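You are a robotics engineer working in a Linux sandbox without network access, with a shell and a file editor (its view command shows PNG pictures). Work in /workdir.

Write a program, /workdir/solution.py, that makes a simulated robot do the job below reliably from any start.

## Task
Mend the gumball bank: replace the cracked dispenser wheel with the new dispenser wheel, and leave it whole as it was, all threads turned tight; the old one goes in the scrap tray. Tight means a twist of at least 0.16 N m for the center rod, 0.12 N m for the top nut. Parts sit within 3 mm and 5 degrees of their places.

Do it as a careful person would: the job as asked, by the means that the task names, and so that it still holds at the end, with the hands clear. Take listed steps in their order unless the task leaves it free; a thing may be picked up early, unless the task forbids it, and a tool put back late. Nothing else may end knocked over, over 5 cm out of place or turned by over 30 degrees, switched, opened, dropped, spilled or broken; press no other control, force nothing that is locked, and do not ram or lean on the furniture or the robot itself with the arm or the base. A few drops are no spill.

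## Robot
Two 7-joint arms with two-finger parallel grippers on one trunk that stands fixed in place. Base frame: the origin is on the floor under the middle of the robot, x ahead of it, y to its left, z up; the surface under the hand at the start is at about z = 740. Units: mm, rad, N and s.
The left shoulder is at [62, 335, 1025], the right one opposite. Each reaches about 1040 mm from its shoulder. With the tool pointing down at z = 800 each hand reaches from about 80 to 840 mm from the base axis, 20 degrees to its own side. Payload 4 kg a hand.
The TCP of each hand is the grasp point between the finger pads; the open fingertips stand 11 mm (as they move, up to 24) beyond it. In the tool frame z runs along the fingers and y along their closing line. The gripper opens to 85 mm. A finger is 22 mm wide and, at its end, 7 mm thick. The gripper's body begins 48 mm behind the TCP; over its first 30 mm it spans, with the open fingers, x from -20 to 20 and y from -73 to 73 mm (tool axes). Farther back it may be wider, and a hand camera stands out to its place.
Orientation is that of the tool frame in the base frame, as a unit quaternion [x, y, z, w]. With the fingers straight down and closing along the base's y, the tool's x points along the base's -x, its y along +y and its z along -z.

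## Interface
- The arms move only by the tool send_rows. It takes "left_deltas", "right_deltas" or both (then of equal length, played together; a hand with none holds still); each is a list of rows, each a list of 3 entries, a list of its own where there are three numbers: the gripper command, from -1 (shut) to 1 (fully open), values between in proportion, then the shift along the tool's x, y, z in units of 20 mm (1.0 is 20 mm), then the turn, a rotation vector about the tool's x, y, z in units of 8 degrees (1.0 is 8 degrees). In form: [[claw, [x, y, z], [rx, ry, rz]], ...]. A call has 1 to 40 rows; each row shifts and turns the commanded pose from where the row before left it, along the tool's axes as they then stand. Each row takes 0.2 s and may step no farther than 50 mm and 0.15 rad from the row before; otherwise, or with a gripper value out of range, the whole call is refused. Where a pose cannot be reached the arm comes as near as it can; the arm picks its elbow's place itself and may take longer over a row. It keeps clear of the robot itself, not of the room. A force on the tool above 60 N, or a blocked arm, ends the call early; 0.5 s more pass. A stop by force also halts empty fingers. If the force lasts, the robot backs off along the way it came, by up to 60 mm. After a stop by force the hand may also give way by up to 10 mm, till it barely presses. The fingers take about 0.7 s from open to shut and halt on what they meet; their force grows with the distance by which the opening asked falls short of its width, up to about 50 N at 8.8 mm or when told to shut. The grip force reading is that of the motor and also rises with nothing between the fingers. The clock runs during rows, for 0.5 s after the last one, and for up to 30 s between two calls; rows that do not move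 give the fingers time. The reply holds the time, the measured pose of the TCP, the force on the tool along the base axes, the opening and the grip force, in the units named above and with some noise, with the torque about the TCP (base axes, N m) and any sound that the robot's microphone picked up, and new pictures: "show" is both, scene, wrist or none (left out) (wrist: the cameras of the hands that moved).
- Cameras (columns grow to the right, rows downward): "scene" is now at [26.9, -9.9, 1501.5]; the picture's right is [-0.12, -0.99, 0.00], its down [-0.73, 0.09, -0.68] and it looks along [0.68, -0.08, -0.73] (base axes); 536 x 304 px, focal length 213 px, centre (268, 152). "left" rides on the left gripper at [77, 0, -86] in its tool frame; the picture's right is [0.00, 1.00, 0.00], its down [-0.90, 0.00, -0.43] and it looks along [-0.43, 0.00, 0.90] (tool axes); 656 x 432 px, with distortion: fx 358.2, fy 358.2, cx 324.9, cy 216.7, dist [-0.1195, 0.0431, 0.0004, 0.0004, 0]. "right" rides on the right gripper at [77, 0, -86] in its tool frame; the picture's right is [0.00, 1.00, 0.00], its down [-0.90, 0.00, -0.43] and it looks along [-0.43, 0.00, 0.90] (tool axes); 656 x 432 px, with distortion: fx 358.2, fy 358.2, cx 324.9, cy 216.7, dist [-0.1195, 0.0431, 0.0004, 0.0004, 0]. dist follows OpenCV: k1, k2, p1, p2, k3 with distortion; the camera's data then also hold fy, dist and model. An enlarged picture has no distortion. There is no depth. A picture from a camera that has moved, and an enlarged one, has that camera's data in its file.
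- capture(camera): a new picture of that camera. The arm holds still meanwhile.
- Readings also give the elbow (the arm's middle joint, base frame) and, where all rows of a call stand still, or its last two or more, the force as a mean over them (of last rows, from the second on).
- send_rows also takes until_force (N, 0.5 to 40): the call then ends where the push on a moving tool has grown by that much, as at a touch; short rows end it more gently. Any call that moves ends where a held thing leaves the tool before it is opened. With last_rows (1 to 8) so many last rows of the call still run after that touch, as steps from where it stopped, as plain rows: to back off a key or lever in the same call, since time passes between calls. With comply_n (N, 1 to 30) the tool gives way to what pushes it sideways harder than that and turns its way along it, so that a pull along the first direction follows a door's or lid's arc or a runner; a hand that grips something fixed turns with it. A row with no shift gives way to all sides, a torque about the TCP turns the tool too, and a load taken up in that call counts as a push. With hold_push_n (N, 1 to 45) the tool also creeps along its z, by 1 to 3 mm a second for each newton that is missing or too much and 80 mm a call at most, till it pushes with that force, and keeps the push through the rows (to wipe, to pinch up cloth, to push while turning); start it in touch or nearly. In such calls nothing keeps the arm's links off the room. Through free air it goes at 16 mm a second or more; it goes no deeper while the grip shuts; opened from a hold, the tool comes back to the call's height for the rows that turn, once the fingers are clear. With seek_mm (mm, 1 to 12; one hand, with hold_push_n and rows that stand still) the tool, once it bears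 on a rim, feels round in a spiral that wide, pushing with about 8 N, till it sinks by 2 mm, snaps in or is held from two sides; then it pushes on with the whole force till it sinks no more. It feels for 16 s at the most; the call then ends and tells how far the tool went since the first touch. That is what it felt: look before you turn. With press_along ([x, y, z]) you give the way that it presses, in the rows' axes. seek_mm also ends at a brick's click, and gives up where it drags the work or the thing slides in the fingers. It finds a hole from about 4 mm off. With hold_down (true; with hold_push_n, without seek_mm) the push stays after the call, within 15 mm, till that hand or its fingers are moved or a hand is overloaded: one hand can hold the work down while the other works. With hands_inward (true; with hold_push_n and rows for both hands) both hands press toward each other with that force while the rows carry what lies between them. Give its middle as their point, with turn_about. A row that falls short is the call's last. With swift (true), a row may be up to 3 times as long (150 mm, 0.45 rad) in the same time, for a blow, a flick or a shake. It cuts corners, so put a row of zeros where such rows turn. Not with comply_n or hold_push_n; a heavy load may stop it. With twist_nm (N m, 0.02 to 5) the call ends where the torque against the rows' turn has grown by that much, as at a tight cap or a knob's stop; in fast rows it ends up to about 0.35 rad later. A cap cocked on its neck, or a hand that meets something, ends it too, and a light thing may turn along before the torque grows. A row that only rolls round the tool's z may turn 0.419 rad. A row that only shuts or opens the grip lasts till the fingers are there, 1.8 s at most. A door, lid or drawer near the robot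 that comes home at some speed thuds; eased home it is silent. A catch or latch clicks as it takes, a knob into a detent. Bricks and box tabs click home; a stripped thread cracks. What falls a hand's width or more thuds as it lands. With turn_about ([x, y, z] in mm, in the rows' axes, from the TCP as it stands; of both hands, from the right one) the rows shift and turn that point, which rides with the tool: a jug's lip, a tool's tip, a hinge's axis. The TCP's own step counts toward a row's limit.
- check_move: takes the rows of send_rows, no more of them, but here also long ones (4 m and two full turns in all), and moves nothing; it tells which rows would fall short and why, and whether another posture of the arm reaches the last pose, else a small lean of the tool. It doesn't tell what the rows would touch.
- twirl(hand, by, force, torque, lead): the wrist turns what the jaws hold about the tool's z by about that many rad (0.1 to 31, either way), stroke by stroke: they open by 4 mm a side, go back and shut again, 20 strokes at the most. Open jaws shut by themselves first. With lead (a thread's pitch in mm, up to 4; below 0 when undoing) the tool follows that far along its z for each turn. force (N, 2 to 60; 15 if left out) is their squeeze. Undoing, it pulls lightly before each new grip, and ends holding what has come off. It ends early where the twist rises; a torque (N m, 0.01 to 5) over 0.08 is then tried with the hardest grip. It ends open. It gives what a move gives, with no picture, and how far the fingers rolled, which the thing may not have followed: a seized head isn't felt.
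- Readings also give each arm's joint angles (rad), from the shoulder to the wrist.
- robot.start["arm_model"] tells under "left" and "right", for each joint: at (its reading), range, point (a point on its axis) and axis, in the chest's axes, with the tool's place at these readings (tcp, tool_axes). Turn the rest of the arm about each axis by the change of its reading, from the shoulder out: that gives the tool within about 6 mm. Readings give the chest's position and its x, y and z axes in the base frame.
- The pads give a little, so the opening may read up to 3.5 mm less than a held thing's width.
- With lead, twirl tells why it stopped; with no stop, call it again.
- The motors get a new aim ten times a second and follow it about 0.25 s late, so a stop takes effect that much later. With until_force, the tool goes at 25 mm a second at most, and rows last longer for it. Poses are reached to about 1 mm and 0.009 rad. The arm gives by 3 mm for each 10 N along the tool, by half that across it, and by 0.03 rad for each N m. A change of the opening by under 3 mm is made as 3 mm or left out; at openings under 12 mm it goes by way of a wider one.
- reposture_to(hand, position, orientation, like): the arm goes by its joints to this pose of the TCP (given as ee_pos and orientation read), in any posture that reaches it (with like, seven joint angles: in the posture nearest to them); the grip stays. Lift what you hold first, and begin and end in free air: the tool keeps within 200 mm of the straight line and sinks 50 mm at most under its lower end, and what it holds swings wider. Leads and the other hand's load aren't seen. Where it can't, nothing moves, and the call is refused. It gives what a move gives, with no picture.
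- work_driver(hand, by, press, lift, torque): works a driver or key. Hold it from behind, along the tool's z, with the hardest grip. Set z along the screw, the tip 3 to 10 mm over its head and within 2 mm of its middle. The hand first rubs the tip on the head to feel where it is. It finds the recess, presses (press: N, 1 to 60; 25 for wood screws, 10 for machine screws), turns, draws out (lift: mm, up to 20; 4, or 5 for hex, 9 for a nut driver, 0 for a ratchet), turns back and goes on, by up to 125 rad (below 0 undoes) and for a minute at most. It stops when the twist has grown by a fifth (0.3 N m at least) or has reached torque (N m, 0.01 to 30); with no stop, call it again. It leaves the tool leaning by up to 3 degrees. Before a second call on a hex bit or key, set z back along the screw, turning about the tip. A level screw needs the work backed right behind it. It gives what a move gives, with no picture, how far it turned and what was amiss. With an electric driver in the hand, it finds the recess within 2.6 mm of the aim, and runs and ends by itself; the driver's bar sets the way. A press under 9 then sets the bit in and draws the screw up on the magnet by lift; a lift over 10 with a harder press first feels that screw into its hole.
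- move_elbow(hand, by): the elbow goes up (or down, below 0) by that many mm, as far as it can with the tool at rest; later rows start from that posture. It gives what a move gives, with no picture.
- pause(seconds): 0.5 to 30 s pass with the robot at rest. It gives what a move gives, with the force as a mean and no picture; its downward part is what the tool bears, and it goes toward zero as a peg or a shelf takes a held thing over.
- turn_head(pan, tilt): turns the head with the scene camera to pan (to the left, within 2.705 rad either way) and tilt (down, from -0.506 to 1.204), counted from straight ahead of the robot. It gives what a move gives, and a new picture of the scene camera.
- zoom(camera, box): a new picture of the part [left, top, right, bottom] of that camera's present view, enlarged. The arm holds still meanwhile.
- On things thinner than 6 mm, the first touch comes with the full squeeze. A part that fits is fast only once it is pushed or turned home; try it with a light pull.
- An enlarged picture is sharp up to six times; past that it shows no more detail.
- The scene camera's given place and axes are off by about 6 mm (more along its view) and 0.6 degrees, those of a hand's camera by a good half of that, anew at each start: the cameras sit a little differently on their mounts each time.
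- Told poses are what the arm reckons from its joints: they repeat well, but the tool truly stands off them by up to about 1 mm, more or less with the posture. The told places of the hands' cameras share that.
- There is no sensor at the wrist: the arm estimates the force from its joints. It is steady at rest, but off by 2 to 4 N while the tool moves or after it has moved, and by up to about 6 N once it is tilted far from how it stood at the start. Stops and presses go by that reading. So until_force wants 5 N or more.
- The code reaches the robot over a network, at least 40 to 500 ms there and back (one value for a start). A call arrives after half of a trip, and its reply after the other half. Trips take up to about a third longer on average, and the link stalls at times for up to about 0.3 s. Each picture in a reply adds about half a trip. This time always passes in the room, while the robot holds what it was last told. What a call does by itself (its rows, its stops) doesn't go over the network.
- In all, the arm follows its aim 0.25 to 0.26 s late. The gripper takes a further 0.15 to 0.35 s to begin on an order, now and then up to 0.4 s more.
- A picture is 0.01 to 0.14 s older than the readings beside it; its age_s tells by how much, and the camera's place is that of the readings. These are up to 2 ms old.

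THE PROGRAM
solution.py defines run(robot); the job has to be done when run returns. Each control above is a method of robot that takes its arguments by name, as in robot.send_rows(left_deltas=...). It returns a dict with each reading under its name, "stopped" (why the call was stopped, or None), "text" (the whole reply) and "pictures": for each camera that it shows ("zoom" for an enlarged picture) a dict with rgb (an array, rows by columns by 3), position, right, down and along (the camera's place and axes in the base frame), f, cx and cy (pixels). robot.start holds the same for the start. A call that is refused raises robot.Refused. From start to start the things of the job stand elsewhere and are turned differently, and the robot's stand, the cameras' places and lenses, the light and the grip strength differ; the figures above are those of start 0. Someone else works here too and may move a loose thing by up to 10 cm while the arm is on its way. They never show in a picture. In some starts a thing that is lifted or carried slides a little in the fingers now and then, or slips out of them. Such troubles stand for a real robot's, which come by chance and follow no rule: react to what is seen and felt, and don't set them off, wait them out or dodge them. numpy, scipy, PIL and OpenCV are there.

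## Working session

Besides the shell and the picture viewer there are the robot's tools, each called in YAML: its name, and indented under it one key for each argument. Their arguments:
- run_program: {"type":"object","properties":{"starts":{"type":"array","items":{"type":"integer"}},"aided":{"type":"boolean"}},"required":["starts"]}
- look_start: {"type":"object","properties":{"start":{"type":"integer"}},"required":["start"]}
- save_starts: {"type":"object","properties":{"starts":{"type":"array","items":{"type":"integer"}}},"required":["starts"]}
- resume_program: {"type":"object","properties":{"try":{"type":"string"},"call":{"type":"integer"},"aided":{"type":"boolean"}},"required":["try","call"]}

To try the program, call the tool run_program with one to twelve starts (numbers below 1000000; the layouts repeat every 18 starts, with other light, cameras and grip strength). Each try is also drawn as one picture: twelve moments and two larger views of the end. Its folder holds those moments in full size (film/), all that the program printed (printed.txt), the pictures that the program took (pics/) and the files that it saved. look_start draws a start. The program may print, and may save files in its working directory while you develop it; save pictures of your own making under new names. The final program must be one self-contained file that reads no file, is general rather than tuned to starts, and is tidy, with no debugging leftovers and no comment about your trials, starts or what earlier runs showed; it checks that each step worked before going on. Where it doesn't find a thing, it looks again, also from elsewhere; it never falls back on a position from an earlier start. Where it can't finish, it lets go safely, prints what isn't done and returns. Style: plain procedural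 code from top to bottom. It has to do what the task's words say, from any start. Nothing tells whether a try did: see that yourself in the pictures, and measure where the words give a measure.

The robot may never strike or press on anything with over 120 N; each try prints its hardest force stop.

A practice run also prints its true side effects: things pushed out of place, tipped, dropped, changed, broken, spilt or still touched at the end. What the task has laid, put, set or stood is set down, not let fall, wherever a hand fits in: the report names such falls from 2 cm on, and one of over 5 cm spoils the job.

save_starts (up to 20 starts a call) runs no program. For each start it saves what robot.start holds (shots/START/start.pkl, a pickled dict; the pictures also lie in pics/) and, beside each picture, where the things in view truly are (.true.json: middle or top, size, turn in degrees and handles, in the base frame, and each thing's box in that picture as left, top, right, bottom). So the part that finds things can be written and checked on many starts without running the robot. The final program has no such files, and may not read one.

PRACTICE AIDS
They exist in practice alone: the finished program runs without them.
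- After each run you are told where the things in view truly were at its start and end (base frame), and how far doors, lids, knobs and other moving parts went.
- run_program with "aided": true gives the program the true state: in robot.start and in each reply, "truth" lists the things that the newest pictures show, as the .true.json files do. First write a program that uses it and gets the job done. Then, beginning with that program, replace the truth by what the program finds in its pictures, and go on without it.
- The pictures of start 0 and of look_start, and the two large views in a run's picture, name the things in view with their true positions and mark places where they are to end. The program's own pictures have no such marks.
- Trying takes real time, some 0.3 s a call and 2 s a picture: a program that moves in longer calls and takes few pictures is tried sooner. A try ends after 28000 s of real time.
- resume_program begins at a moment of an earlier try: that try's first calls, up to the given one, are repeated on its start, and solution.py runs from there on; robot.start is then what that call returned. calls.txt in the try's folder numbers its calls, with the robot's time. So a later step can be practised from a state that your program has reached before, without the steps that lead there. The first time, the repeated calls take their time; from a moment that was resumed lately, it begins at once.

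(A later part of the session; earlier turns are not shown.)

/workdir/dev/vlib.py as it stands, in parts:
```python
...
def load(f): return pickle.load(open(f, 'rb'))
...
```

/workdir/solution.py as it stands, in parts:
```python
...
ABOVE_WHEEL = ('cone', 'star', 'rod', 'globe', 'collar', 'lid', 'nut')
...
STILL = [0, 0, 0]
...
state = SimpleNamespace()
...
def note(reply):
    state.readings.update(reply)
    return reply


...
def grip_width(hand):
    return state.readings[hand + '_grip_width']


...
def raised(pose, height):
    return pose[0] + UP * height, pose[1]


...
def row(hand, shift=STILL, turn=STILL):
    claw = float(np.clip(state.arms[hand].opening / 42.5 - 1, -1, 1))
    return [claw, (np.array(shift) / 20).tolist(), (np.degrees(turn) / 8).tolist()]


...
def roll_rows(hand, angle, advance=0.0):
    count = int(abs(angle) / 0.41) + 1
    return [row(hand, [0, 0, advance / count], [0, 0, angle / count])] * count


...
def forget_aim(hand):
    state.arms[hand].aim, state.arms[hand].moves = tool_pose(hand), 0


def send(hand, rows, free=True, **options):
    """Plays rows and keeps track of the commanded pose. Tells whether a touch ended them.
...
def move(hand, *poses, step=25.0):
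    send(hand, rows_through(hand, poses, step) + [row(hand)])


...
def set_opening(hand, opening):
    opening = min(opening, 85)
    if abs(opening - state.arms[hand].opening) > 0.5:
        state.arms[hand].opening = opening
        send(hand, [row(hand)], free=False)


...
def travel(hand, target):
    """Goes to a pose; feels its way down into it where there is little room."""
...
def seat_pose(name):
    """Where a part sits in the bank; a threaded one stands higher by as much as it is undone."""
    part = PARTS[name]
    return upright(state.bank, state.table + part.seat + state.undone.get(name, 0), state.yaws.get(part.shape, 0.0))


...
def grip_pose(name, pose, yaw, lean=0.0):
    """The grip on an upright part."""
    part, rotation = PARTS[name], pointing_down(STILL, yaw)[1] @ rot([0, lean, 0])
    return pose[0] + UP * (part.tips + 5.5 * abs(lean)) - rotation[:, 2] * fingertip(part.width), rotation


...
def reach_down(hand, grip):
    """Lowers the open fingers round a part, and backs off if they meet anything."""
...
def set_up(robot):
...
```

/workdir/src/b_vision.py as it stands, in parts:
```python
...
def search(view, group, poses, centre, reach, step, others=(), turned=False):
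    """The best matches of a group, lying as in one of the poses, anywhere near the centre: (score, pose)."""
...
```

run_program:
  starts: [0,1,2,3,5,6,8,10,12,14,15,17]
  aided: true

```text
start 0: the program ran to its end; ended at 958 s after 494 calls; force stops 0; side effects: none; picture: runs/025_start0/film.png
truly, at the start (base frame, mm): new dispenser wheel middle [608.0, -255.0, 750.0], turned -27.0 degrees; baffle cone middle [625.0, -100.0, 849.0], turned -90.0 degrees; stirrer star middle [625.0, -100.0, 863.0], turned -90.0 degrees; clear globe middle [625.0, -100.0, 884.0], turned -90.0 degrees; neck collar middle [625.0, -100.0, 937.0], turned -90.0 degrees; domed lid middle [625.0, -100.0, 949.0], turned -90.0 degrees; center rod middle [625.0, -100.0, 918.0], turned -90.0 degrees; top nut middle [625.0, -100.0, 967.0], turned -90.0 degrees; cracked dispenser wheel middle [625.0, -100.0, 832.0], turned -90.0 degrees; scrap top [745.0, 245.0, 744.0], turned -84.0 degrees; gumball bank stand middle [624.0, -100.0, 810.0], turned -90.0 degrees
truly, at the end (base frame, mm): new dispenser wheel middle [608.0, -255.0, 750.0], turned -27.0 degrees; baffle cone middle [469.0, -390.0, 747.0], turned -82.0 degrees; stirrer star middle [350.0, -140.0, 746.0], turned 76.0 degrees; clear globe middle [449.0, -10.0, 791.0], turned -90.0 degrees; neck collar middle [550.0, -339.0, 748.0], turned 141.0 degrees; domed lid middle [440.0, -170.0, 750.0], turned -118.0 degrees; cracked dispenser wheel middle [480.0, 151.0, 750.0], turned 114.0 degrees; scrap top [745.0, 245.0, 744.0], turned -84.0 degrees; scrap tray middle [745.0, 245.0, 755.0], turned -84.0 degrees; gumball bank stand middle [625.0, -100.0, 810.0], turned -90.0 degrees
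nut r=97 tilt 180 z 748.0 -> OK 142s 
lid r=105 tilt 0 z 750.0 -> OK 58s 
collar r=113 tilt 168 z 754.0 -> OK 90s 
globe r=198 tilt 0 z 791.0 -> OK 23s 
rod r=403 tilt 90 z 753.0 -> OK 58s 
star r=274 tilt 0 z 746.0 -> OK 33s 
cone r=328 tilt 0 z 747.0 -> OK 25s 
old r=117 tilt 0 z 750.0 -> OK 57s

start 1: the program ran to its end; ended at 1124 s after 516 calls; force stops 0; side effects: none; picture: runs/025_start1/film.png
truly, at the start (base frame, mm): new dispenser wheel middle [586.0, -240.0, 750.0], turned -37.0 degrees; baffle cone middle [575.0, 0.0, 849.0], turned -90.0 degrees; stirrer star middle [575.0, 0.0, 863.0], turned -90.0 degrees; clear globe middle [575.0, 0.0, 884.0], turned -90.0 degrees; neck collar middle [575.0, 0.0, 937.0], turned -90.0 degrees; domed lid middle [575.0, 0.0, 949.0], turned -90.0 degrees; center rod middle [575.0, 0.0, 918.0], turned -90.0 degrees; top nut middle [575.0, 0.0, 967.0], turned -90.0 degrees; cracked dispenser wheel middle [575.0, 0.0, 832.0], turned -90.0 degrees; scrap top [539.0, 226.0, 744.0], turned -119.0 degrees; scrap tray middle [539.0, 226.0, 755.0], turned -119.0 degrees; gumball bank stand middle [574.0, 0.0, 810.0], turned -90.0 degrees
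truly, at the end (base frame, mm): new dispenser wheel middle [586.0, -240.0, 750.0], turned -37.0 degrees; baffle cone middle [272.0, -372.0, 747.0], turned -144.0 degrees; stirrer star middle [461.0, -339.0, 746.0], turned -45.0 degrees; clear globe middle [392.0, 69.0, 791.0], turned -90.0 degrees; neck collar middle [492.0, -250.0, 748.0], turned -45.0 degrees; domed lid middle [392.0, -90.0, 750.0], turned -93.0 degrees; center rod middle [352.0, -240.0, 789.0], turned -42.0 degrees; top nut middle [461.0, -160.0, 748.0], turned 180.0 degrees; cracked dispenser wheel middle [351.0, 230.0, 750.0], turned 118.0 degrees; scrap top [539.0, 226.0, 744.0], turned -119.0 degrees; scrap tray middle [539.0, 226.0, 755.0], turned -119.0 degrees; gumball bank stand middle [574.0, 0.0, 810.0], turned -90.0 degrees
nut r=169 tilt 0 z 748.0 -> OK 33s 
lid r=91 tilt 10 z 752.0 -> OK 44s 
collar r=273 tilt 90 z 768.0 -> OK 83s 
globe r=197 tilt 0 z 791.0 -> OK 24s 
rod r=480 tilt 90 z 753.0 -> OK 89s 
star r=168 tilt 180 z 746.0 -> OK 165s ['there is no room to lay the stirrer star down', 'the fingers did not close on the stirrer star']
cone r=475 tilt 0 z 747.0 -> FAIL 126s ['the right arm cannot reach [ 272. -370.  795.]', 'the right arm cannot reach [ 272. -370.  795.]', 'the right arm cannot reach [ 271. -370.  795.]', 'the right arm cannot reach [ 272. -370.  795.]']
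old r=420 tilt 2 z 751.0 -> OK 46s

start 2: the program ran to its end; ended at 1212 s after 596 calls; force stops 0; side effects: gb knob on the floor; picture: runs/025_start2/film.png
truly, at the start (base frame, mm): new dispenser wheel middle [657.0, -210.0, 750.0], turned 171.0 degrees; baffle cone middle [625.0, 0.0, 849.0], turned -90.0 degrees; stirrer star middle [625.0, 0.0, 863.0], turned -90.0 degrees; clear globe middle [625.0, 0.0, 884.0], turned -90.0 degrees; neck collar middle [625.0, 0.0, 937.0], turned -90.0 degrees; domed lid middle [625.0, 0.0, 949.0], turned -90.0 degrees; center rod middle [625.0, 0.0, 918.0], turned -90.0 degrees; top nut middle [625.0, 0.0, 967.0], turned -90.0 degrees; cracked dispenser wheel middle [625.0, 0.0, 832.0], turned -90.0 degrees; scrap top [800.0, 286.0, 744.0], turned -101.0 degrees; gumball bank stand middle [624.0, 0.0, 810.0], turned -90.0 degrees
truly, at the end (base frame, mm): new dispenser wheel middle [657.0, -210.0, 750.0], turned 171.0 degrees; baffle cone middle [350.0, -119.0, 747.0], turned 112.0 degrees; clear globe middle [437.0, 73.0, 791.0], turned -90.0 degrees; neck collar middle [438.0, -84.0, 748.0], turned -59.0 degrees; domed lid middle [511.0, -161.0, 750.0], turned -46.0 degrees; center rod middle [551.0, -300.0, 789.0], turned -172.0 degrees; cracked dispenser wheel middle [350.0, 199.0, 750.0], turned -103.0 degrees; scrap top [800.0, 286.0, 744.0], turned -101.0 degrees; gumball bank stand middle [625.0, 0.0, 810.0], turned -90.0 degrees
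nut r=387 tilt 0 z 8.0 -> FAIL 170s ['the top nut was not found', 'the right arm cannot reach [ 952.  -47. 1017.]', 'the right arm cannot reach [ 958.  -51. 1017.]', 'the top nut was not found']
lid r=260 tilt 180 z 750.0 -> OK 63s 
collar r=257 tilt 0 z 748.0 -> OK 37s 
globe r=196 tilt 0 z 791.0 -> OK 23s 
rod r=195 tilt 90 z 753.0 -> OK 122s ['the fingers did not close on the center rod', 'the fingers met something on their way down']
star r=104 tilt 0 z 746.0 -> OK 61s 
cone r=119 tilt 180 z 747.0 -> OK 139s ['the fingers did not close on the baffle cone', 'the fingers did not close on the baffle cone']
old r=105 tilt 10 z 756.0 -> OK 96s

start 3: the program ran to its end; ended at 1485 s after 739 calls; force stops 0; side effects: gb stirrer is still touched; picture: runs/025_start3/film.png
truly, at the start (base frame, mm): new dispenser wheel middle [480.0, -462.0, 750.0], turned -133.0 degrees; baffle cone middle [575.0, -150.0, 849.0], turned -90.0 degrees; stirrer star middle [575.0, -150.0, 863.0], turned -90.0 degrees; clear globe middle [575.0, -150.0, 884.0], turned -90.0 degrees; neck collar middle [575.0, -150.0, 937.0], turned -90.0 degrees; domed lid middle [575.0, -150.0, 949.0], turned -90.0 degrees; center rod middle [575.0, -150.0, 918.0], turned -90.0 degrees; top nut middle [575.0, -150.0, 967.0], turned -90.0 degrees; cracked dispenser wheel middle [575.0, -150.0, 832.0], turned -90.0 degrees; scrap top [614.0, 245.0, 744.0], turned -125.0 degrees; gumball bank stand middle [574.0, -150.0, 810.0], turned -90.0 degrees; scrap tray middle [614.0, 245.0, 755.0], turned -125.0 degrees
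truly, at the end (base frame, mm): baffle cone middle [300.0, -191.0, 747.0], turned -38.0 degrees; stirrer star middle [143.0, -333.0, 746.0], turned 60.0 degrees; clear globe middle [400.0, -62.0, 791.0], turned -90.0 degrees; neck collar middle [510.0, -380.0, 748.0], turned 76.0 degrees; domed lid middle [390.0, -221.0, 750.0], turned -105.0 degrees; center rod middle [321.0, -341.0, 789.0], turned 97.0 degrees; top nut middle [449.0, -300.0, 748.0], turned -24.0 degrees; cracked dispenser wheel middle [510.0, 60.0, 750.0], turned -23.0 degrees; scrap top [614.0, 245.0, 744.0], turned -125.0 degrees; scrap tray middle [614.0, 245.0, 755.0], turned -125.0 degrees; gumball bank stand middle [575.0, -150.0, 810.0], turned -90.0 degrees
nut r=249 tilt 85 z 753.0 -> OK 48s 
lid r=103 tilt 0 z 750.0 -> OK 49s 
collar r=184 tilt 180 z 748.0 -> OK 58s 
globe r=209 tilt 0 z 791.0 -> OK 23s 
rod r=415 tilt 90 z 753.0 -> OK 100s 
star r=468 tilt 0 z 746.0 -> FAIL 564s ['the fingers did not close on the stirrer star', 'the stirrer star was not found', 'the stirrer star was not found', 'the stirrer star was not found']
cone r=103 tilt 0 z 747.0 -> OK 27s 
old r=344 tilt 180 z 750.0 -> OK 122s

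start 5: the program ran to its end; ended at 1199 s after 569 calls; force stops 0; side effects: none; picture: runs/025_start5/film.png
truly, at the start (base frame, mm): new dispenser wheel middle [516.0, -416.0, 750.0], turned -59.0 degrees; baffle cone middle [575.0, -100.0, 849.0], turned -90.0 degrees; stirrer star middle [575.0, -100.0, 863.0], turned -90.0 degrees; clear globe middle [575.0, -100.0, 884.0], turned -90.0 degrees; neck collar middle [575.0, -100.0, 937.0], turned -90.0 degrees; domed lid middle [575.0, -100.0, 949.0], turned -90.0 degrees; center rod middle [575.0, -100.0, 918.0], turned -90.0 degrees; top nut middle [575.0, -100.0, 967.0], turned -90.0 degrees; cracked dispenser wheel middle [575.0, -100.0, 832.0], turned -90.0 degrees; scrap top [636.0, 140.0, 744.0], turned -80.0 degrees; scrap tray middle [636.0, 140.0, 755.0], turned -80.0 degrees; gumball bank stand middle [574.0, -100.0, 810.0], turned -90.0 degrees
truly, at the end (base frame, mm): new dispenser wheel middle [515.0, -424.0, 750.0], turned -60.0 degrees; baffle cone middle [520.0, -301.0, 747.0], turned -96.0 degrees; stirrer star middle [380.0, -421.0, 746.0], turned 45.0 degrees; clear globe middle [400.0, -11.0, 791.0], turned -90.0 degrees; neck collar middle [450.0, -350.0, 748.0], turned -32.0 degrees; domed lid middle [390.0, -170.0, 750.0], turned -81.0 degrees; center rod middle [273.0, -226.0, 753.0], turned 37.0 degrees; top nut middle [449.0, -251.0, 748.0], turned 145.0 degrees; cracked dispenser wheel middle [461.0, 139.0, 750.0], turned 54.0 degrees; scrap top [636.0, 140.0, 744.0], turned -80.0 degrees; scrap tray middle [636.0, 140.0, 755.0], turned -80.0 degrees; gumball bank stand middle [574.0, -100.0, 810.0], turned -90.0 degrees
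nut r=286 tilt 85 z 753.0 -> OK 118s 
lid r=105 tilt 0 z 750.0 -> OK 61s 
collar r=113 tilt 0 z 748.0 -> OK 67s 
globe r=197 tilt 0 z 791.0 -> OK 31s 
rod r=154 tilt 83 z 755.0 -> OK 182s 
star r=490 tilt 0 z 746.0 -> OK 45s 
cone r=211 tilt 0 z 747.0 -> OK 33s 
old r=351 tilt 0 z 750.0 -> OK 122s

start 6: the program ran to its end; ended at 989 s after 501 calls; force stops 0; side effects: none; picture: runs/025_start6/film.png
truly, at the start (base frame, mm): new dispenser wheel middle [600.0, -291.0, 750.0], turned 11.0 degrees; baffle cone middle [625.0, 0.0, 849.0], turned -90.0 degrees; stirrer star middle [625.0, 0.0, 863.0], turned -90.0 degrees; clear globe middle [625.0, 0.0, 884.0], turned -90.0 degrees; neck collar middle [625.0, 0.0, 937.0], turned -90.0 degrees; domed lid middle [625.0, 0.0, 949.0], turned -90.0 degrees; center rod middle [625.0, 0.0, 918.0], turned -90.0 degrees; top nut middle [625.0, 0.0, 967.0], turned -90.0 degrees; cracked dispenser wheel middle [625.0, 0.0, 832.0], turned -90.0 degrees; scrap top [575.0, 250.0, 744.0], turned -114.0 degrees; gumball bank stand middle [624.0, 0.0, 810.0], turned -90.0 degrees
truly, at the end (base frame, mm): new dispenser wheel middle [600.0, -291.0, 750.0], turned 11.0 degrees; baffle cone middle [441.0, -322.0, 747.0], turned -90.0 degrees; stirrer star middle [350.0, -41.0, 746.0], turned -105.0 degrees; clear globe middle [434.0, 81.0, 791.0], turned -92.0 degrees; neck collar middle [509.0, -250.0, 748.0], turned 25.0 degrees; domed lid middle [438.0, -72.0, 750.0], turned 158.0 degrees; center rod middle [370.0, -191.0, 789.0], turned 65.0 degrees; top nut middle [500.0, -150.0, 748.0], turned -83.0 degrees; cracked dispenser wheel middle [351.0, 219.0, 750.0], turned -81.0 degrees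; scrap top [575.0, 250.0, 744.0], turned -114.0 degrees; scrap tray middle [575.0, 250.0, 755.0], turned -114.0 degrees; gumball bank stand middle [625.0, 0.0, 810.0], turned -90.0 degrees
nut r=202 tilt 180 z 748.0 -> OK 87s 
lid r=451 tilt 180 z 750.0 -> OK 52s 
collar r=106 tilt 0 z 748.0 -> OK 52s 
globe r=194 tilt 0 z 791.0 -> OK 23s 
rod r=163 tilt 80 z 758.0 -> OK 83s 
star r=117 tilt 180 z 746.0 -> OK 104s ['the stirrer star did not come to bear on the table']
cone r=370 tilt 0 z 747.0 -> OK 22s 
old r=138 tilt 0 z 750.0 -> OK 79s

start 8: the program ran to its end; ended at 1202 s after 553 calls; force stops 0; side effects: none; picture: runs/025_start8/film.png
truly, at the start (base frame, mm): new dispenser wheel middle [599.0, -302.0, 750.0], turned -136.0 degrees; baffle cone middle [625.0, -50.0, 849.0], turned -90.0 degrees; stirrer star middle [625.0, -50.0, 863.0], turned -90.0 degrees; clear globe middle [625.0, -50.0, 884.0], turned -90.0 degrees; neck collar middle [625.0, -50.0, 937.0], turned -90.0 degrees; domed lid middle [625.0, -50.0, 949.0], turned -90.0 degrees; center rod middle [625.0, -50.0, 918.0], turned -90.0 degrees; top nut middle [625.0, -50.0, 967.0], turned -90.0 degrees; cracked dispenser wheel middle [625.0, -50.0, 832.0], turned -90.0 degrees; scrap top [715.0, 289.0, 744.0], turned -58.0 degrees
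truly, at the end (base frame, mm): new dispenser wheel middle [600.0, -301.0, 750.0], turned -136.0 degrees; baffle cone middle [560.0, -390.0, 747.0], turned -102.0 degrees; stirrer star middle [411.0, -229.0, 746.0], turned 135.0 degrees; clear globe middle [448.0, 41.0, 791.0], turned -90.0 degrees; neck collar middle [500.0, -300.0, 748.0], turned 15.0 degrees; domed lid middle [439.0, -120.0, 750.0], turned -103.0 degrees; center rod middle [496.0, -4.0, 785.0], turned 62.0 degrees; top nut middle [500.0, -200.0, 748.0], turned -10.0 degrees; cracked dispenser wheel middle [419.0, 201.0, 750.0], turned -90.0 degrees; scrap top [715.0, 289.0, 744.0], turned -58.0 degrees; scrap tray middle [715.0, 289.0, 755.0], turned -58.0 degrees; gumball bank stand middle [625.0, -50.0, 810.0], turned -90.0 degrees
nut r=94 tilt 0 z 748.0 -> OK 81s ['the top nut slipped out of the fingers']
lid r=144 tilt 0 z 750.0 -> OK 38s 
collar r=307 tilt 180 z 748.0 -> OK 62s 
globe r=197 tilt 0 z 791.0 -> OK 24s 
rod r=137 tilt 37 z 785.0 -> FAIL 244s ['the center rod was not found', 'the center rod was not found', 'the center rod was not found', 'the center rod was not found']
star r=320 tilt 0 z 746.0 -> OK 34s 
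cone r=331 tilt 0 z 747.0 -> OK 25s 
old r=143 tilt 0 z 750.0 -> OK 189s

start 10: the program ran to its end; ended at 1035 s after 438 calls; force stops 0; side effects: none; picture: runs/025_start10/film.png
truly, at the start (base frame, mm): new dispenser wheel middle [539.0, -210.0, 750.0], turned -24.0 degrees; baffle cone middle [575.0, 50.0, 849.0], turned -90.0 degrees; stirrer star middle [575.0, 50.0, 863.0], turned -90.0 degrees; clear globe middle [575.0, 50.0, 884.0], turned -90.0 degrees; neck collar middle [575.0, 50.0, 937.0], turned -90.0 degrees; domed lid middle [575.0, 50.0, 949.0], turned -90.0 degrees; center rod middle [575.0, 50.0, 918.0], turned -90.0 degrees; top nut middle [575.0, 50.0, 967.0], turned -90.0 degrees; cracked dispenser wheel middle [575.0, 50.0, 832.0], turned -90.0 degrees; scrap top [745.0, 306.0, 744.0], turned -123.0 degrees
truly, at the end (base frame, mm): new dispenser wheel middle [539.0, -210.0, 750.0], turned -24.0 degrees; baffle cone middle [359.0, -260.0, 747.0], turned -92.0 degrees; stirrer star middle [489.0, -289.0, 746.0], turned -46.0 degrees; clear globe middle [400.0, 139.0, 791.0], turned -92.0 degrees; neck collar middle [440.0, -199.0, 748.0], turned -111.0 degrees; domed lid middle [389.0, -20.0, 750.0], turned -94.0 degrees; center rod middle [309.0, -130.0, 789.0], turned 172.0 degrees; top nut middle [450.0, -99.0, 748.0], turned -51.0 degrees; cracked dispenser wheel middle [300.0, 21.0, 750.0], turned -67.0 degrees; scrap top [745.0, 306.0, 744.0], turned -123.0 degrees; gumball bank stand middle [575.0, 50.0, 810.0], turned -90.0 degrees
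nut r=155 tilt 85 z 753.0 -> OK 86s ['the top nut slipped out of the fingers']
lid r=102 tilt 0 z 750.0 -> OK 67s 
collar r=248 tilt 0 z 748.0 -> OK 35s 
globe r=203 tilt 0 z 791.0 -> OK 30s 
rod r=161 tilt 90 z 753.0 -> OK 117s 
star r=102 tilt 0 z 746.0 -> OK 41s 
cone r=377 tilt 0 z 747.0 -> OK 29s 
old r=129 tilt 0 z 750.0 -> OK 89s

start 12: the program ran to its end; ended at 1422 s after 552 calls; force stops 0; side effects: gb wheel old was dropped, not set down; picture: runs/025_start12/film.png
truly, at the start (base frame, mm): new dispenser wheel middle [490.0, -190.0, 750.0], turned 87.0 degrees; baffle cone middle [575.0, -50.0, 849.0], turned -90.0 degrees; stirrer star middle [575.0, -50.0, 863.0], turned -90.0 degrees; clear globe middle [575.0, -50.0, 884.0], turned -90.0 degrees; neck collar middle [575.0, -50.0, 937.0], turned -90.0 degrees; domed lid middle [575.0, -50.0, 949.0], turned -90.0 degrees; center rod middle [575.0, -50.0, 918.0], turned -90.0 degrees; top nut middle [575.0, -50.0, 967.0], turned -90.0 degrees; cracked dispenser wheel middle [575.0, -50.0, 832.0], turned -90.0 degrees; scrap top [565.0, 189.0, 744.0], turned -102.0 degrees; scrap tray middle [565.0, 189.0, 755.0], turned -102.0 degrees; gumball bank stand middle [574.0, -50.0, 810.0], turned -90.0 degrees
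truly, at the end (base frame, mm): new dispenser wheel middle [490.0, -190.0, 750.0], turned 87.0 degrees; baffle cone middle [320.0, -191.0, 747.0], turned -62.0 degrees; stirrer star middle [265.0, -293.0, 746.0], turned -67.0 degrees; clear globe middle [382.0, 17.0, 791.0], turned -89.0 degrees; neck collar middle [411.0, -251.0, 748.0], turned -112.0 degrees; domed lid middle [511.0, -290.0, 750.0], turned -87.0 degrees; center rod middle [421.0, -390.0, 789.0], turned -38.0 degrees; top nut middle [400.0, -140.0, 748.0], turned -18.0 degrees; cracked dispenser wheel middle [354.0, 77.0, 778.0], turned -145.0 degrees; scrap top [565.0, 189.0, 744.0], turned -102.0 degrees; gumball bank stand middle [574.0, -50.0, 810.0], turned -90.0 degrees
nut r=90 tilt 0 z 748.0 -> OK 63s 
lid r=106 tilt 0 z 750.0 -> OK 61s 
collar r=112 tilt 0 z 748.0 -> OK 51s 
globe r=205 tilt 0 z 791.0 -> OK 25s 
rod r=439 tilt 90 z 753.0 -> OK 69s 
star r=393 tilt 0 z 746.0 -> FAIL 106s ['the right arm cannot reach [ 265. -293.  802.]', 'the right arm cannot reach [ 266. -293.  802.]', 'the right arm cannot reach [ 264. -293.  801.]', 'the right arm cannot reach [ 265. -293.  801.]']
cone r=119 tilt 0 z 747.0 -> OK 59s 
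old r=254 tilt 75 z 778.0 -> FAIL 488s ['the cracked wheel was not found', 'the cracked wheel was not found', 'the cracked wheel was not found', 'the cracked wheel was not found']

start 14: the program ran to its end; ended at 1016 s after 493 calls; force stops 0; side effects: none; picture: runs/025_start14/film.png
truly, at the start (base frame, mm): new dispenser wheel middle [428.0, -93.0, 750.0], turned 87.0 degrees; baffle cone middle [625.0, 0.0, 849.0], turned -90.0 degrees; stirrer star middle [625.0, 0.0, 863.0], turned -90.0 degrees; clear globe middle [625.0, 0.0, 884.0], turned -90.0 degrees; neck collar middle [625.0, 0.0, 937.0], turned -90.0 degrees; domed lid middle [625.0, 0.0, 949.0], turned -90.0 degrees; center rod middle [625.0, 0.0, 918.0], turned -90.0 degrees; top nut middle [625.0, 0.0, 967.0], turned -90.0 degrees; cracked dispenser wheel middle [625.0, 0.0, 832.0], turned -90.0 degrees; scrap top [546.0, 240.0, 744.0], turned -72.0 degrees; scrap tray middle [546.0, 240.0, 755.0], turned -72.0 degrees
truly, at the end (base frame, mm): new dispenser wheel middle [420.0, -94.0, 750.0], turned 83.0 degrees; baffle cone middle [479.0, -400.0, 747.0], turned -97.0 degrees; stirrer star middle [559.0, -339.0, 746.0], turned -45.0 degrees; clear globe middle [388.0, -267.0, 791.0], turned -89.0 degrees; neck collar middle [430.0, 0.0, 748.0], turned -30.0 degrees; domed lid middle [610.0, -251.0, 750.0], turned -92.0 degrees; center rod middle [390.0, 129.0, 789.0], turned 68.0 degrees; top nut middle [509.0, -160.0, 748.0], turned 144.0 degrees; cracked dispenser wheel middle [350.0, -39.0, 750.0], turned 15.0 degrees; scrap top [546.0, 240.0, 744.0], turned -72.0 degrees; gumball bank stand middle [625.0, 0.0, 810.0], turned -90.0 degrees; scrap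 tray middle [546.0, 240.0, 755.0], turned -72.0 degrees
nut r=179 tilt 180 z 748.0 -> OK 98s 
lid r=91 tilt 10 z 752.0 -> OK 50s 
collar r=102 tilt 0 z 748.0 -> OK 64s 
globe r=358 tilt 0 z 791.0 -> OK 39s ['the clear globe slipped out of the fingers']
rod r=136 tilt 90 z 753.0 -> OK 105s 
star r=109 tilt 0 z 746.0 -> OK 61s 
cone r=424 tilt 0 z 747.0 -> OK 24s 
old r=321 tilt 180 z 750.0 -> OK 80s

start 15: the program ran to its end; ended at 995 s after 488 calls; force stops 0; side effects: none; picture: runs/025_start15/film.png
truly, at the start (base frame, mm): new dispenser wheel middle [532.0, -303.0, 750.0], turned 113.0 degrees; baffle cone middle [575.0, -100.0, 849.0], turned -90.0 degrees; stirrer star middle [575.0, -100.0, 863.0], turned -90.0 degrees; clear globe middle [575.0, -100.0, 884.0], turned -90.0 degrees; neck collar middle [575.0, -100.0, 937.0], turned -90.0 degrees; domed lid middle [575.0, -100.0, 949.0], turned -90.0 degrees; center rod middle [575.0, -100.0, 918.0], turned -90.0 degrees; top nut middle [575.0, -100.0, 967.0], turned -90.0 degrees; cracked dispenser wheel middle [575.0, -100.0, 832.0], turned -90.0 degrees; scrap top [551.0, 178.0, 744.0], turned -111.0 degrees; gumball bank stand middle [574.0, -100.0, 810.0], turned -90.0 degrees
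truly, at the end (base frame, mm): new dispenser wheel middle [535.0, -303.0, 750.0], turned 115.0 degrees; baffle cone middle [380.0, -420.0, 747.0], turned -114.0 degrees; stirrer star middle [509.0, -429.0, 746.0], turned 134.0 degrees; clear globe middle [399.0, -10.0, 791.0], turned -91.0 degrees; neck collar middle [450.0, -350.0, 748.0], turned -128.0 degrees; domed lid middle [390.0, -170.0, 750.0], turned 74.0 degrees; center rod middle [320.0, -290.0, 789.0], turned -76.0 degrees; top nut middle [450.0, -249.0, 748.0], turned 20.0 degrees; cracked dispenser wheel middle [379.0, 152.0, 750.0], turned -5.0 degrees; scrap top [551.0, 178.0, 744.0], turned -111.0 degrees; scrap tray middle [551.0, 178.0, 755.0], turned -111.0 degrees; gumball bank stand middle [575.0, -100.0, 810.0], turned -90.0 degrees
nut r=91 tilt 0 z 748.0 -> OK 67s 
lid r=245 tilt 169 z 752.0 -> OK 90s 
collar r=115 tilt 0 z 748.0 -> OK 72s 
globe r=198 tilt 0 z 791.0 -> OK 25s 
rod r=429 tilt 90 z 753.0 -> OK 88s 
star r=121 tilt 0 z 746.0 -> OK 72s 
cone r=368 tilt 0 z 747.0 -> OK 25s 
old r=275 tilt 0 z 750.0 -> OK 46s

start 17: the program ran to its end; ended at 1073 s after 507 calls; force stops 0; side effects: none; picture: runs/025_start17/film.png
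truly, at the start (base frame, mm): new dispenser wheel middle [577.0, -185.0, 750.0], turned -14.0 degrees; baffle cone middle [625.0, 0.0, 849.0], turned -90.0 degrees; stirrer star middle [625.0, 0.0, 863.0], turned -90.0 degrees; clear globe middle [625.0, 0.0, 884.0], turned -90.0 degrees; neck collar middle [625.0, 0.0, 937.0], turned -90.0 degrees; domed lid middle [625.0, 0.0, 949.0], turned -90.0 degrees; center rod middle [625.0, 0.0, 918.0], turned -90.0 degrees; top nut middle [625.0, 0.0, 967.0], turned -90.0 degrees; cracked dispenser wheel middle [625.0, 0.0, 832.0], turned -90.0 degrees; scrap top [727.0, 231.0, 744.0], turned -115.0 degrees
truly, at the end (base frame, mm): new dispenser wheel middle [607.0, -121.0, 750.0], turned -15.0 degrees; baffle cone middle [430.0, -310.0, 747.0], turned -119.0 degrees; stirrer star middle [561.0, -330.0, 746.0], turned -45.0 degrees; clear globe middle [450.0, 89.0, 791.0], turned -90.0 degrees; neck collar middle [510.0, -250.0, 748.0], turned -105.0 degrees; domed lid middle [431.0, -70.0, 750.0], turned -89.0 degrees; center rod middle [360.0, -190.0, 789.0], turned 32.0 degrees; top nut middle [490.0, -149.0, 748.0], turned -37.0 degrees; cracked dispenser wheel middle [559.0, -94.0, 755.0], turned 56.0 degrees; scrap top [727.0, 231.0, 744.0], turned -115.0 degrees; gumball bank stand middle [624.0, 0.0, 810.0], turned -90.0 degrees; scrap tray middle [727.0, 231.0, 755.0], turned -115.0 degrees
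nut r=204 tilt 85 z 753.0 -> OK 85s 
lid r=100 tilt 0 z 750.0 -> OK 48s ['the domed lid slipped out of the fingers']
collar r=108 tilt 0 z 748.0 -> OK 67s 
globe r=196 tilt 0 z 791.0 -> OK 24s 
rod r=183 tilt 90 z 753.0 -> OK 117s 
star r=108 tilt 0 z 746.0 -> OK 39s 
cone r=123 tilt 0 z 747.0 -> OK 63s 
old r=114 tilt 9 z 755.0 -> FAIL 135s ['the fingers met something on their way down', 'the fingers met something on their way down', 'the right hand met something on its way down', 'the right hand met something on its way down']
```

```bash
cd /workdir; grep -c ELBOW runs/025*/log.txt; grep -h ELBOW runs/025*/log.txt | python3 -c "
import sys,re
rows=[]
for l in sys.stdin:
    m=re.search(r'ELBOW \[(.*?)\] \[(.*?)\] (.*)',l); e=eval(m[1]); j=eval(m[2]); rows.append((e[2],j[3],l.strip()[:170]))
rows.sort()
for r in rows[:25]: print(r[2])
print(len(rows), sum(r[0]<1050 for r in rows))
"; grep -h "leant on\|blocked" runs/025*/log.txt | cut -c1-250
```

```text
runs/025_start0/log.txt:25
runs/025_start1/log.txt:40
runs/025_start10/log.txt:0
runs/025_start12/log.txt:18
runs/025_start14/log.txt:25
runs/025_start15/log.txt:31
runs/025_start17/log.txt:11
runs/025_start2/log.txt:14
runs/025_start3/log.txt:49
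runs/025_start5/log.txt:26
runs/025_start6/log.txt:27
runs/025_start8/log.txt:13
646 1350.6 ELBOW [-73.8, -689.9, 851.9] [1.189, -2.009, 1.257, 1.885, 0.737, 1.374, 1.628] <575.1,-148.9,928.4 y-89.7 t-0.2,-0.1v>
647 1355.8 ELBOW [-73.8, -689.9, 851.9] [1.189, -2.009, 1.257, 1.885, 0.737, 1.374, 1.628] <362.8,-497.8,901.9 y-90.2 t-29.2,-47.0v>
419  913.9 ELBOW [-83.1, -690.8, 863.0] [1.168, -1.981, 1.358, 2.053, 0.749, 1.199, 1.597] <574.1,-99.4,922.3 y-135.4 t0.1,0.1v>
420  919.5 ELBOW [-83.1, -690.8, 863.0] [1.168, -1.981, 1.36, 2.053, 0.749, 1.199, 1.597] <364.2,-443.1,900.4 y-90.0 t-28.9,-47.2v>
649 1361.0 ELBOW [-94.0, -693.9, 878.9] [1.145, -1.939, 1.279, 1.796, 0.646, 1.438, 1.717] <362.9,-497.8,901.9 y-90.2 t-29.2,-47.0v>
651 1362.2   ELBOW [-94.0, -693.9, 878.9] [1.145, -1.939, 1.279, 1.799, 0.648, 1.438, 1.717] <342.1,-530.9,912.5 y-90.2 t-29.2,-47.0v>
716 1433.0     ELBOW [-111.9, -686.1, 879.0] [1.089, -1.939, 1.691, 1.847, 0.756, 1.244, 1.456] <343.0,-493.7,799.8 y-120.3 t-27.0,-46.5v>
717 1435.6     ELBOW [-111.9, -686.1, 879.0] [1.089, -1.939, 1.691, 1.847, 0.756, 1.244, 1.456] <342.7,-493.5,775.7 y-120.2 t-26.9,-46.5v>
422  925.6 ELBOW [-105.9, -692.1, 888.9] [1.115, -1.913, 1.37, 1.972, 0.644, 1.271, 1.695] <364.3,-443.1,900.3 y-89.9 t-28.8,-47.2v>
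424  927.1   ELBOW [-105.9, -692.1, 888.9] [1.115, -1.915, 1.37, 1.972, 0.644, 1.271, 1.693] <344.5,-476.4,910.7 y-90.0 t-28.9,-47.2v>
282  574.7 ELBOW [-139.0, -675.9, 892.0] [1.035, -1.899, 0.431, 2.435, 0.66, 1.347, 0.977] <272.6,-384.7,1006.6 y-90.2 t-42.2,-31.1v>
284  575.9   ELBOW [-138.1, -676.1, 892.1] [1.035, -1.899, 0.431, 2.435, 0.66, 1.347, 0.977] <242.6,-406.2,1022.5 y-90.3 t-42.3,-31.0v>
715 1426.8     ELBOW [-111.9, -690.9, 894.1] [1.094, -1.902, 1.656, 1.871, 0.721, 1.239, 1.421] <459.4,-603.6,803.7 y-150.0 t32.0,18.5v>
467  982.5     ELBOW [459.1, -291.1, 895.9] [0.122, 1.895, -1.344, 1.937, 3.023, 0.593, -1.182] <300.4,269.7,770.5 y-89.9 t-0.2,-53.9v>
466  979.4     ELBOW [458.9, -290.9, 897.0] [0.122, 1.895, -1.344, 1.937, 3.021, 0.593, -1.182] <300.5,270.0,799.3 y-89.9 t-0.2,-53.9v>
279  566.4 ELBOW [-113.8, -691.1, 897.1] [1.108, -1.887, 0.49, 2.531, 0.784, 1.241, 0.887] <284.5,-442.3,1119.8 y-91.5 t-0.2,-0.2v>
280  569.5 ELBOW [-114.1, -692.0, 897.1] [1.108, -1.885, 0.492, 2.531, 0.784, 1.241, 0.888] <272.6,-384.8,1006.6 y-90.3 t-42.3,-31.1v>
185  385.4     ELBOW [294.0, -660.9, 911.9] [-0.929, 1.855, -1.461, 1.414, 0.613, 1.522, 1.705] <419.6,-255.2,792.9 y-60.4 t26.9,-46.6v>
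186  388.3     ELBOW [294.0, -660.9, 911.9] [-0.929, 1.857, -1.461, 1.414, 0.613, 1.522, 1.705] <419.7,-255.6,766.6 y-60.4 t26.9,-46.6v>
434  841.1 ELBOW [60.1, -736.0, 913.0] [1.548, -1.854, 1.218, 1.983, 1.004, 1.201, 1.239] <625.9,-100.2,924.6 y-89.8 t-0.0,0.2v>
435  845.7 ELBOW [59.9, -736.0, 914.0] [1.548, -1.852, 1.218, 1.983, 1.004, 1.201, 1.237] <457.6,-414.2,895.8 y-90.1 t-23.6,-43.7v>
362  647.1     ELBOW [-70.9, -715.0, 915.1] [1.215, -1.85, 1.457, 2.19, 1.103, 1.218, 0.855] <343.3,-443.2,823.9 y-120.0 t-21.9,-37.8v>
363  649.7     ELBOW [-70.9, -715.0, 915.1] [1.215, -1.85, 1.457, 2.19, 1.103, 1.22, 0.857] <342.9,-443.2,799.1 y-120.0 t-22.0,-37.8v>
184  377.9     ELBOW [294.9, -665.0, 926.0] [-0.932, 1.822, -1.492, 1.443, 0.588, 1.525, 1.662] <502.7,-374.3,803.3 y59.9 t-18.5,-31.9v>
465  972.9     ELBOW [466.9, -286.0, 926.1] [0.133, 1.822, -1.363, 1.967, 2.972, 0.616, -1.211] <291.1,81.9,805.1 y-60.1 t-18.6,31.9v>
279 116
```

```bash
cd /workdir; grep -n "twirl" runs/022_start11/log.txt | cut -c1-420; tail -3 runs/022_start11/log.txt | cut -c1-200; tail -2 runs/022_start11/calls.txt; cat src/*.py > solution.py; cat >> solution.py <<'E'

def run(robot):
    import pickle
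    s0=pickle.load(open('/workdir/shots/11/start.pkl','rb'))
    class R: start=s0
    set_up(R); state.robot=robot
    r=note(robot.pause(seconds=0.5)); hand='right'; forget_aim(hand); arm=state.arms[hand]; arm.opening=grip_width(hand)
    r=robot.capture(camera='scene'); T={t['name']:t for t in r['truth']}
    state.bank=np.array(T['top nut']['centre'][:2],float); state.tray=np.array([546.,240]); state.stack=['new',*ABOVE_WHEEL]; state.table=740.5
    set_opening(hand,42); pose=seat_pose('nut'); grip=grip_pose('nut',pose,-1.6)
    travel(hand,raised(grip,40)); reach_down(hand,grip); set_opening(hand,0)
    def show(tag):
        r=note(robot.pause(seconds=0.5)); T={t['name']:t for t in robot.capture(camera='right')['truth']}
        print(tag, r['right_wrist_torque'], round(r['right_joint angles'][-1],3), {n:T[n]['yaw'] for n in T if n in('top nut','center rod','domed lid')})
    show('held')
    for i in range(14):
        send(hand,[row(hand,STILL,[0,0,0.012 if i<8 else 0.03])],free=False); show(i)
    set_opening(hand,42)
E
```

```text
247: 323  749.8   CALL twirl {'hand': 'right', 'by': 31, 'force': 30, 'torque': 0.26, 'lead': 1.0} [624.0, -149.9, 931.4] [1.6, -0.7, -0.1] [0.02, 0.2, 0.0] 38.4 fingers rolled: 9.826|strokes: 6|stopped: the twist at the wrist rose to the torque asked for
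329: 419 1016.4   CALL twirl {'hand': 'right', 'by': 31, 'force': 30, 'torque': 0.22, 'lead': 1.0} [624.3, -149.9, 985.3] [0.6, 0.3, -0.5] [0.05, -0.03, 0.06] 37.9 fingers rolled: 10.978|strokes: 6|stopped: the twist at the wrist rose to the torque asked for
 427 1089.8   refine nut <624.6,-150.4,959.1 y0.0 t-0.0,0.0> q=0.99 from <624.4,-150.1,959.1 y0.0 t0.0,0.0> pic 96
 427 1089.8   fit nut True T[625.0, -150.0, 967.0] y1.0 t0 z959.0
 429 1097.2 END correction {'left': '[-1.4, -3.98, -2.97, -8.5, -5.24, -4.69]', 'right': '[-0.74, -1.96, 1.37, 2.58, 3.6, 12.45]'} table 740.1 bank [ 624.55517376 -150.41276521]
428 1091.5 s send_rows
429 1097.2 s send_rows
```

resume_program:
  try: "022_start11"
  call: 429
  aided: true

```text
start 11: the program ran to its end; ended at 1151 s after 52 calls; force stops 0; side effects: none; picture: runs/026_start11/film.png
truly, at the start (base frame, mm): new dispenser wheel middle [575.0, -306.0, 750.0], turned 138.0 degrees; baffle cone middle [625.0, -150.0, 849.0], turned -90.0 degrees; stirrer star middle [625.0, -150.0, 863.0], turned -90.0 degrees; clear globe middle [625.0, -150.0, 884.0], turned -90.0 degrees; neck collar middle [625.0, -150.0, 937.0], turned -90.0 degrees; domed lid middle [625.0, -150.0, 949.0], turned -90.0 degrees; center rod middle [625.0, -150.0, 918.0], turned -90.0 degrees; top nut middle [625.0, -150.0, 967.0], turned -90.0 degrees; cracked dispenser wheel middle [625.0, -150.0, 832.0], turned -90.0 degrees; scrap top [575.0, 116.0, 744.0], turned -89.0 degrees; scrap tray middle [575.0, 116.0, 755.0], turned -89.0 degrees; gumball bank stand middle [624.0, -150.0, 810.0], turned -90.0 degrees
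truly, at the end (base frame, mm): new dispenser wheel middle [625.0, -150.0, 832.0], turned -90.0 degrees; baffle cone middle [625.0, -151.0, 849.0], turned -90.0 degrees; stirrer star middle [625.0, -151.0, 863.0], turned 90.0 degrees; clear globe middle [625.0, -150.0, 884.0], turned -90.0 degrees; neck collar middle [625.0, -149.0, 937.0], turned -90.0 degrees; domed lid middle [625.0, -150.0, 949.0], turned -90.0 degrees; center rod middle [625.0, -150.0, 919.0], turned 102.0 degrees; top nut middle [625.0, -150.0, 967.0], turned -5.0 degrees; cracked dispenser wheel middle [575.0, 112.0, 754.0], turned -67.0 degrees; scrap top [575.0, 116.0, 744.0], turned -89.0 degrees; gumball bank stand middle [625.0, -150.0, 810.0], turned -90.0 degrees; scrap tray middle [575.0, 116.0, 755.0], turned -89.0 degrees
held [0.05, -0.14, 0.01] 1.031 {'domed lid': -90.0, 'center rod': 102.0, 'top nut': 1.0}
0 [0.03, -0.19, 0.1] 1.026 {'domed lid': -90.0, 'center rod': 102.0, 'top nut': 1.0}
1 [0.05, -0.07, 0.15] 1.012 {'domed lid': -90.0, 'center rod': 102.0, 'top nut': 0.0}
2 [0.09, -0.05, 0.14] 1.004 {'domed lid': -90.0, 'center rod': 102.0, 'top nut': 0.0}
3 [0.0, -0.01, 0.11] 0.99 {'domed lid': -90.0, 'center rod': 102.0, 'top nut': -1.0}
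4 [0.0, 0.03, 0.11] 0.983 {'domed lid': -90.0, 'center rod': 102.0, 'top nut': -2.0}
5 [-0.01, 0.18, 0.1] 0.969 {'domed lid': -90.0, 'center rod': 102.0, 'top nut': -2.0}
6 [0.02, 0.14, 0.1] 0.96 {'domed lid': -90.0, 'center rod': 102.0, 'top nut': -3.0}
7 [0.01, 0.26, 0.08] 0.948 {'domed lid': -90.0, 'center rod': 102.0, 'top nut': -4.0}
8 [-0.1, 0.19, 0.18] 0.918 {'domed lid': -90.0, 'center rod': 102.0, 'top nut': -4.0}
9 [-0.12, 0.13, 0.1] 0.894 {'domed lid': -90.0, 'center rod': 102.0, 'top nut': -4.0}
10 [-0.04, -0.03, 0.12] 0.864 {'domed lid': -90.0, 'center rod': 102.0, 'top nut': -4.0}
11 [-0.11, -0.03, 0.11] 0.84 {'domed lid': -90.0, 'center rod': 102.0, 'top nut': -5.0}
12 [-0.07, 0.01, 0.14] 0.812 {'domed lid': -90.0, 'center rod': 102.0, 'top nut': -5.0}
13 [0.07, -0.01, 0.04] 0.784 {'domed lid': -90.0, 'center rod': 102.0, 'top nut': -5.0}
```

```bash
cd /workdir; python3 - <<'E'
s=open('solution.py').read()
i=s.index("    for i in range(14):")
s=s[:i]+'''    for tw in (0.06,0.1,0.13,0.16,0.2,0.25,0.3,0.4):
        r=note(robot.send_rows(right_deltas=[row(hand,STILL,[0,0,0.006])]*30, twist_nm=tw)); print(tw, r['stopped'], r['right_wrist_torque'], r['right_joint angles'][-1], [l for l in r['text'].split('\\n') if 'heard' in l]); forget_aim(hand)
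        set_opening(hand,36); show('  open'); set_opening(hand,0)
    set_opening(hand,42)
'''
open('solution.py','w').write(s)
E
```

```text
(no output)
```

resume_program:
  try: "022_start11"
  call: 429
  aided: true

```text
start 11: the program ran to its end; ended at 1172 s after 50 calls; force stops 0; side effects: none; picture: runs/027_start11/film.png
truly, at the start (base frame, mm): new dispenser wheel middle [575.0, -306.0, 750.0], turned 138.0 degrees; baffle cone middle [625.0, -150.0, 849.0], turned -90.0 degrees; stirrer star middle [625.0, -150.0, 863.0], turned -90.0 degrees; clear globe middle [625.0, -150.0, 884.0], turned -90.0 degrees; neck collar middle [625.0, -150.0, 937.0], turned -90.0 degrees; domed lid middle [625.0, -150.0, 949.0], turned -90.0 degrees; center rod middle [625.0, -150.0, 918.0], turned -90.0 degrees; top nut middle [625.0, -150.0, 967.0], turned -90.0 degrees; cracked dispenser wheel middle [625.0, -150.0, 832.0], turned -90.0 degrees; scrap top [575.0, 116.0, 744.0], turned -89.0 degrees; scrap tray middle [575.0, 116.0, 755.0], turned -89.0 degrees; gumball bank stand middle [624.0, -150.0, 810.0], turned -90.0 degrees
truly, at the end (base frame, mm): new dispenser wheel middle [625.0, -150.0, 832.0], turned -90.0 degrees; baffle cone middle [625.0, -151.0, 849.0], turned -90.0 degrees; stirrer star middle [625.0, -151.0, 863.0], turned 90.0 degrees; clear globe middle [625.0, -150.0, 884.0], turned -90.0 degrees; neck collar middle [625.0, -149.0, 937.0], turned -90.0 degrees; domed lid middle [625.0, -150.0, 949.0], turned -90.0 degrees; center rod middle [625.0, -150.0, 919.0], turned 102.0 degrees; top nut middle [625.0, -150.0, 967.0], turned -6.0 degrees; cracked dispenser wheel middle [575.0, 112.0, 754.0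], turned -67.0 degrees; scrap top [575.0, 116.0, 744.0], turned -89.0 degrees; gumball bank stand middle [625.0, -150.0, 810.0], turned -90.0 degrees; scrap tray middle [575.0, 116.0, 755.0], turned -89.0 degrees
held [0.0, -0.19, 0.04] 1.03 {'domed lid': -90.0, 'center rod': 102.0, 'top nut': 1.0}
0.06 stopped in row 3 (right hand): the torque grew by the amount asked; the commanded pose is now the measured one [0.06, -0.22, 0.01] 1.028 []
  open [0.01, -0.22, 0.03] 1.028 {'domed lid': -90.0, 'center rod': 102.0, 'top nut': 1.0}
0.1 stopped in row 3 (right hand): the torque grew by the amount asked; the commanded pose is now the measured one [-0.02, -0.23, 0.03] 1.026 []
  open [0.0, -0.25, 0.05] 1.026 {'domed lid': -90.0, 'center rod': 102.0, 'top nut': 1.0}
0.13 stopped in row 3 (right hand): the torque grew by the amount asked; the commanded pose is now the measured one [-0.05, -0.24, 0.03] 1.025 []
  open [0.01, -0.26, 0.02] 1.025 {'domed lid': -90.0, 'center rod': 102.0, 'top nut': 1.0}
0.16 stopped in row 3 (right hand): the torque grew by the amount asked; the commanded pose is now the measured one [-0.04, -0.25, 0.06] 1.023 []
  open [-0.01, -0.22, 0.03] 1.023 {'domed lid': -90.0, 'center rod': 102.0, 'top nut': 1.0}
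0.2 stopped in row 4 (right hand): the torque grew by the amount asked; the commanded pose is now the measured one [-0.02, -0.02, -0.14] 1.018 []
  open [-0.04, -0.07, -0.01] 1.018 {'domed lid': -90.0, 'center rod': 102.0, 'top nut': 1.0}
0.25 stopped in row 4 (right hand): the torque grew by the amount asked; the commanded pose is now the measured one [0.06, -0.09, 0.02] 1.005 []
  open [0.04, -0.13, 0.01] 1.005 {'domed lid': -90.0, 'center rod': 102.0, 'top nut': 0.0}
0.3 stopped in row 12 (right hand): the torque grew by the amount asked; the commanded pose is now the measured one [0.08, -0.24, 0.14] 0.953 []
  open [0.14, -0.21, 0.12] 0.953 {'domed lid': -90.0, 'center rod': 102.0, 'top nut': -3.0}
0.4 None [-0.18, 0.14, 0.12] 0.796 []
  open [-0.1, 0.03, 0.0] 0.796 {'domed lid': -90.0, 'center rod': 102.0, 'top nut': -6.0}
```

```bash
cd /workdir; for d in runs/022_*; do echo -n "$d "; grep "fit rod" $d/log.txt | tail -1 | awk '{printf "%s %s %s %s | ", $6,$7,$8,$9}'; grep "fit nut" $d/log.txt | tail -1 | awk '{printf "%s %s %s %s | ", $6,$7,$8,$9}'; grep -o "fingers rolled: [0-9.]*|strokes: [0-9]*" $d/log.txt | tr '\n' ' '; echo; done; ls dev; ls /workdir
```

```text
runs/022_start11 T[625.0, -150.0, 918.0] y102.0 | T[625.0, -150.0, 967.0] y1.0 | fingers rolled: 9.826|strokes: 6 fingers rolled: 10.978|strokes: 6 
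runs/022_start14 T[625.0, 0.0, 918.0] y98.0 | T[625.0, 0.0, 967.0] y32.0 | fingers rolled: 9.582|strokes: 6 fingers rolled: 10.804|strokes: 6 
runs/022_start19 T[575.0, 0.0, 918.0] y101.0 | T[575.0, 0.0, 967.0] y-74.0 | fingers rolled: 9.739|strokes: 6 fingers rolled: 10.472|strokes: 6 
runs/022_start22 T[625.0, 0.0, 918.0] y98.0 | T[625.0, 0.0, 967.0] y25.0 | fingers rolled: 9.582|strokes: 6 fingers rolled: 10.804|strokes: 6 
runs/022_start23 T[575.0, -100.0, 918.0] y97.0 | T[575.0, -100.0, 967.0] y17.0 | fingers rolled: 9.599|strokes: 6 fingers rolled: 10.559|strokes: 6 
runs/022_start24 T[625.0, 0.0, 918.0] y99.0 | T[625.0, 0.0, 967.0] y26.0 | fingers rolled: 9.582|strokes: 6 fingers rolled: 10.804|strokes: 6 
runs/022_start25 T[575.0, -50.0, 918.0] y97.0 | T[575.0, -50.0, 967.0] y27.0 | fingers rolled: 9.652|strokes: 6 fingers rolled: 10.804|strokes: 6 
runs/022_start26 T[625.0, -50.0, 918.0] y99.0 | T[625.0, -50.0, 967.0] y28.0 | fingers rolled: 9.739|strokes: 6 fingers rolled: 10.804|strokes: 6 
runs/022_start27 T[625.0, -100.0, 918.0] y96.0 | T[625.0, -100.0, 967.0] y25.0 | fingers rolled: 9.477|strokes: 6 fingers rolled: 10.804|strokes: 6 
runs/022_start28 T[575.0, 50.0, 918.0] y100.0 | T[575.0, 50.0, 967.0] y30.0 | fingers rolled: 9.582|strokes: 6 fingers rolled: 10.629|strokes: 6 
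runs/022_start29 T[625.0, -150.0, 918.0] y99.0 | T[625.0, -150.0, 967.0] y57.0 | fingers rolled: 9.826|strokes: 6 fingers rolled: 10.978|strokes: 6 
runs/022_start30 T[575.0, -50.0, 918.0] y101.0 | T[575.0, -50.0, 967.0] y27.0 | fingers rolled: 9.809|strokes: 6 fingers rolled: 10.873|strokes: 6 
b1.pkl
build.sh
e1.py
e10.py
e2.py
e3.py
e4.py
e5.py
e6.py
e7.py
e8.py
e9.py
ed.py
fitlib.py
hook.py
lib0.py
mont.py
stats.py
t1.py
t10.py
t11.py
t12.py
t13.py
t2.py
t3.py
t4.py
t5.py
t6.py
t7.py
t8.py
t9.py
vlib.py
x_drop.py
x_reach.py
dev
pics
runs
shots
solution.py
src
start0
truth.txt
```

```bash
cd /workdir; python3 - <<'E'
s=open('solution.py').read()
i=s.index("    for tw in (0.06")
s=s[:i]+'''    def extra(r): return '|'.join(l for l in r['text'].split('\\n') if not l.startswith(('left_', 'right', 'chest', 'head', 't:', 'truth')))[:150]
    set_opening(hand,38)
    for tw in (0.03,0.06,0.1,0.13,0.16,0.2):
        r=note(robot.send_rows(right_deltas=[row(hand,STILL,[0,0,0.006])]*10, twist_nm=tw)); print('air',tw, (r['stopped'] or '')[:18], r['right_wrist_torque']); forget_aim(hand)
    for T in (0.03,0.08,0.12,0.16,0.22,0.22,0.3,0.4,0.6):
        set_opening(hand,0); send(hand,roll_rows(hand,-1.0,-0.16),free=False); set_opening(hand,38); send(hand,roll_rows(hand,1.0),free=False); set_opening(hand,17.5)
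        r=note(robot.twirl(hand=hand,by=6,force=30,torque=T,lead=1.0)); forget_aim(hand); arm.opening=grip_width(hand); print(T, extra(r)); show('   ')
        move(hand,grip)
    set_opening(hand,42)
'''
open('solution.py','w').write(s)
E
```

```text
(no output)
```

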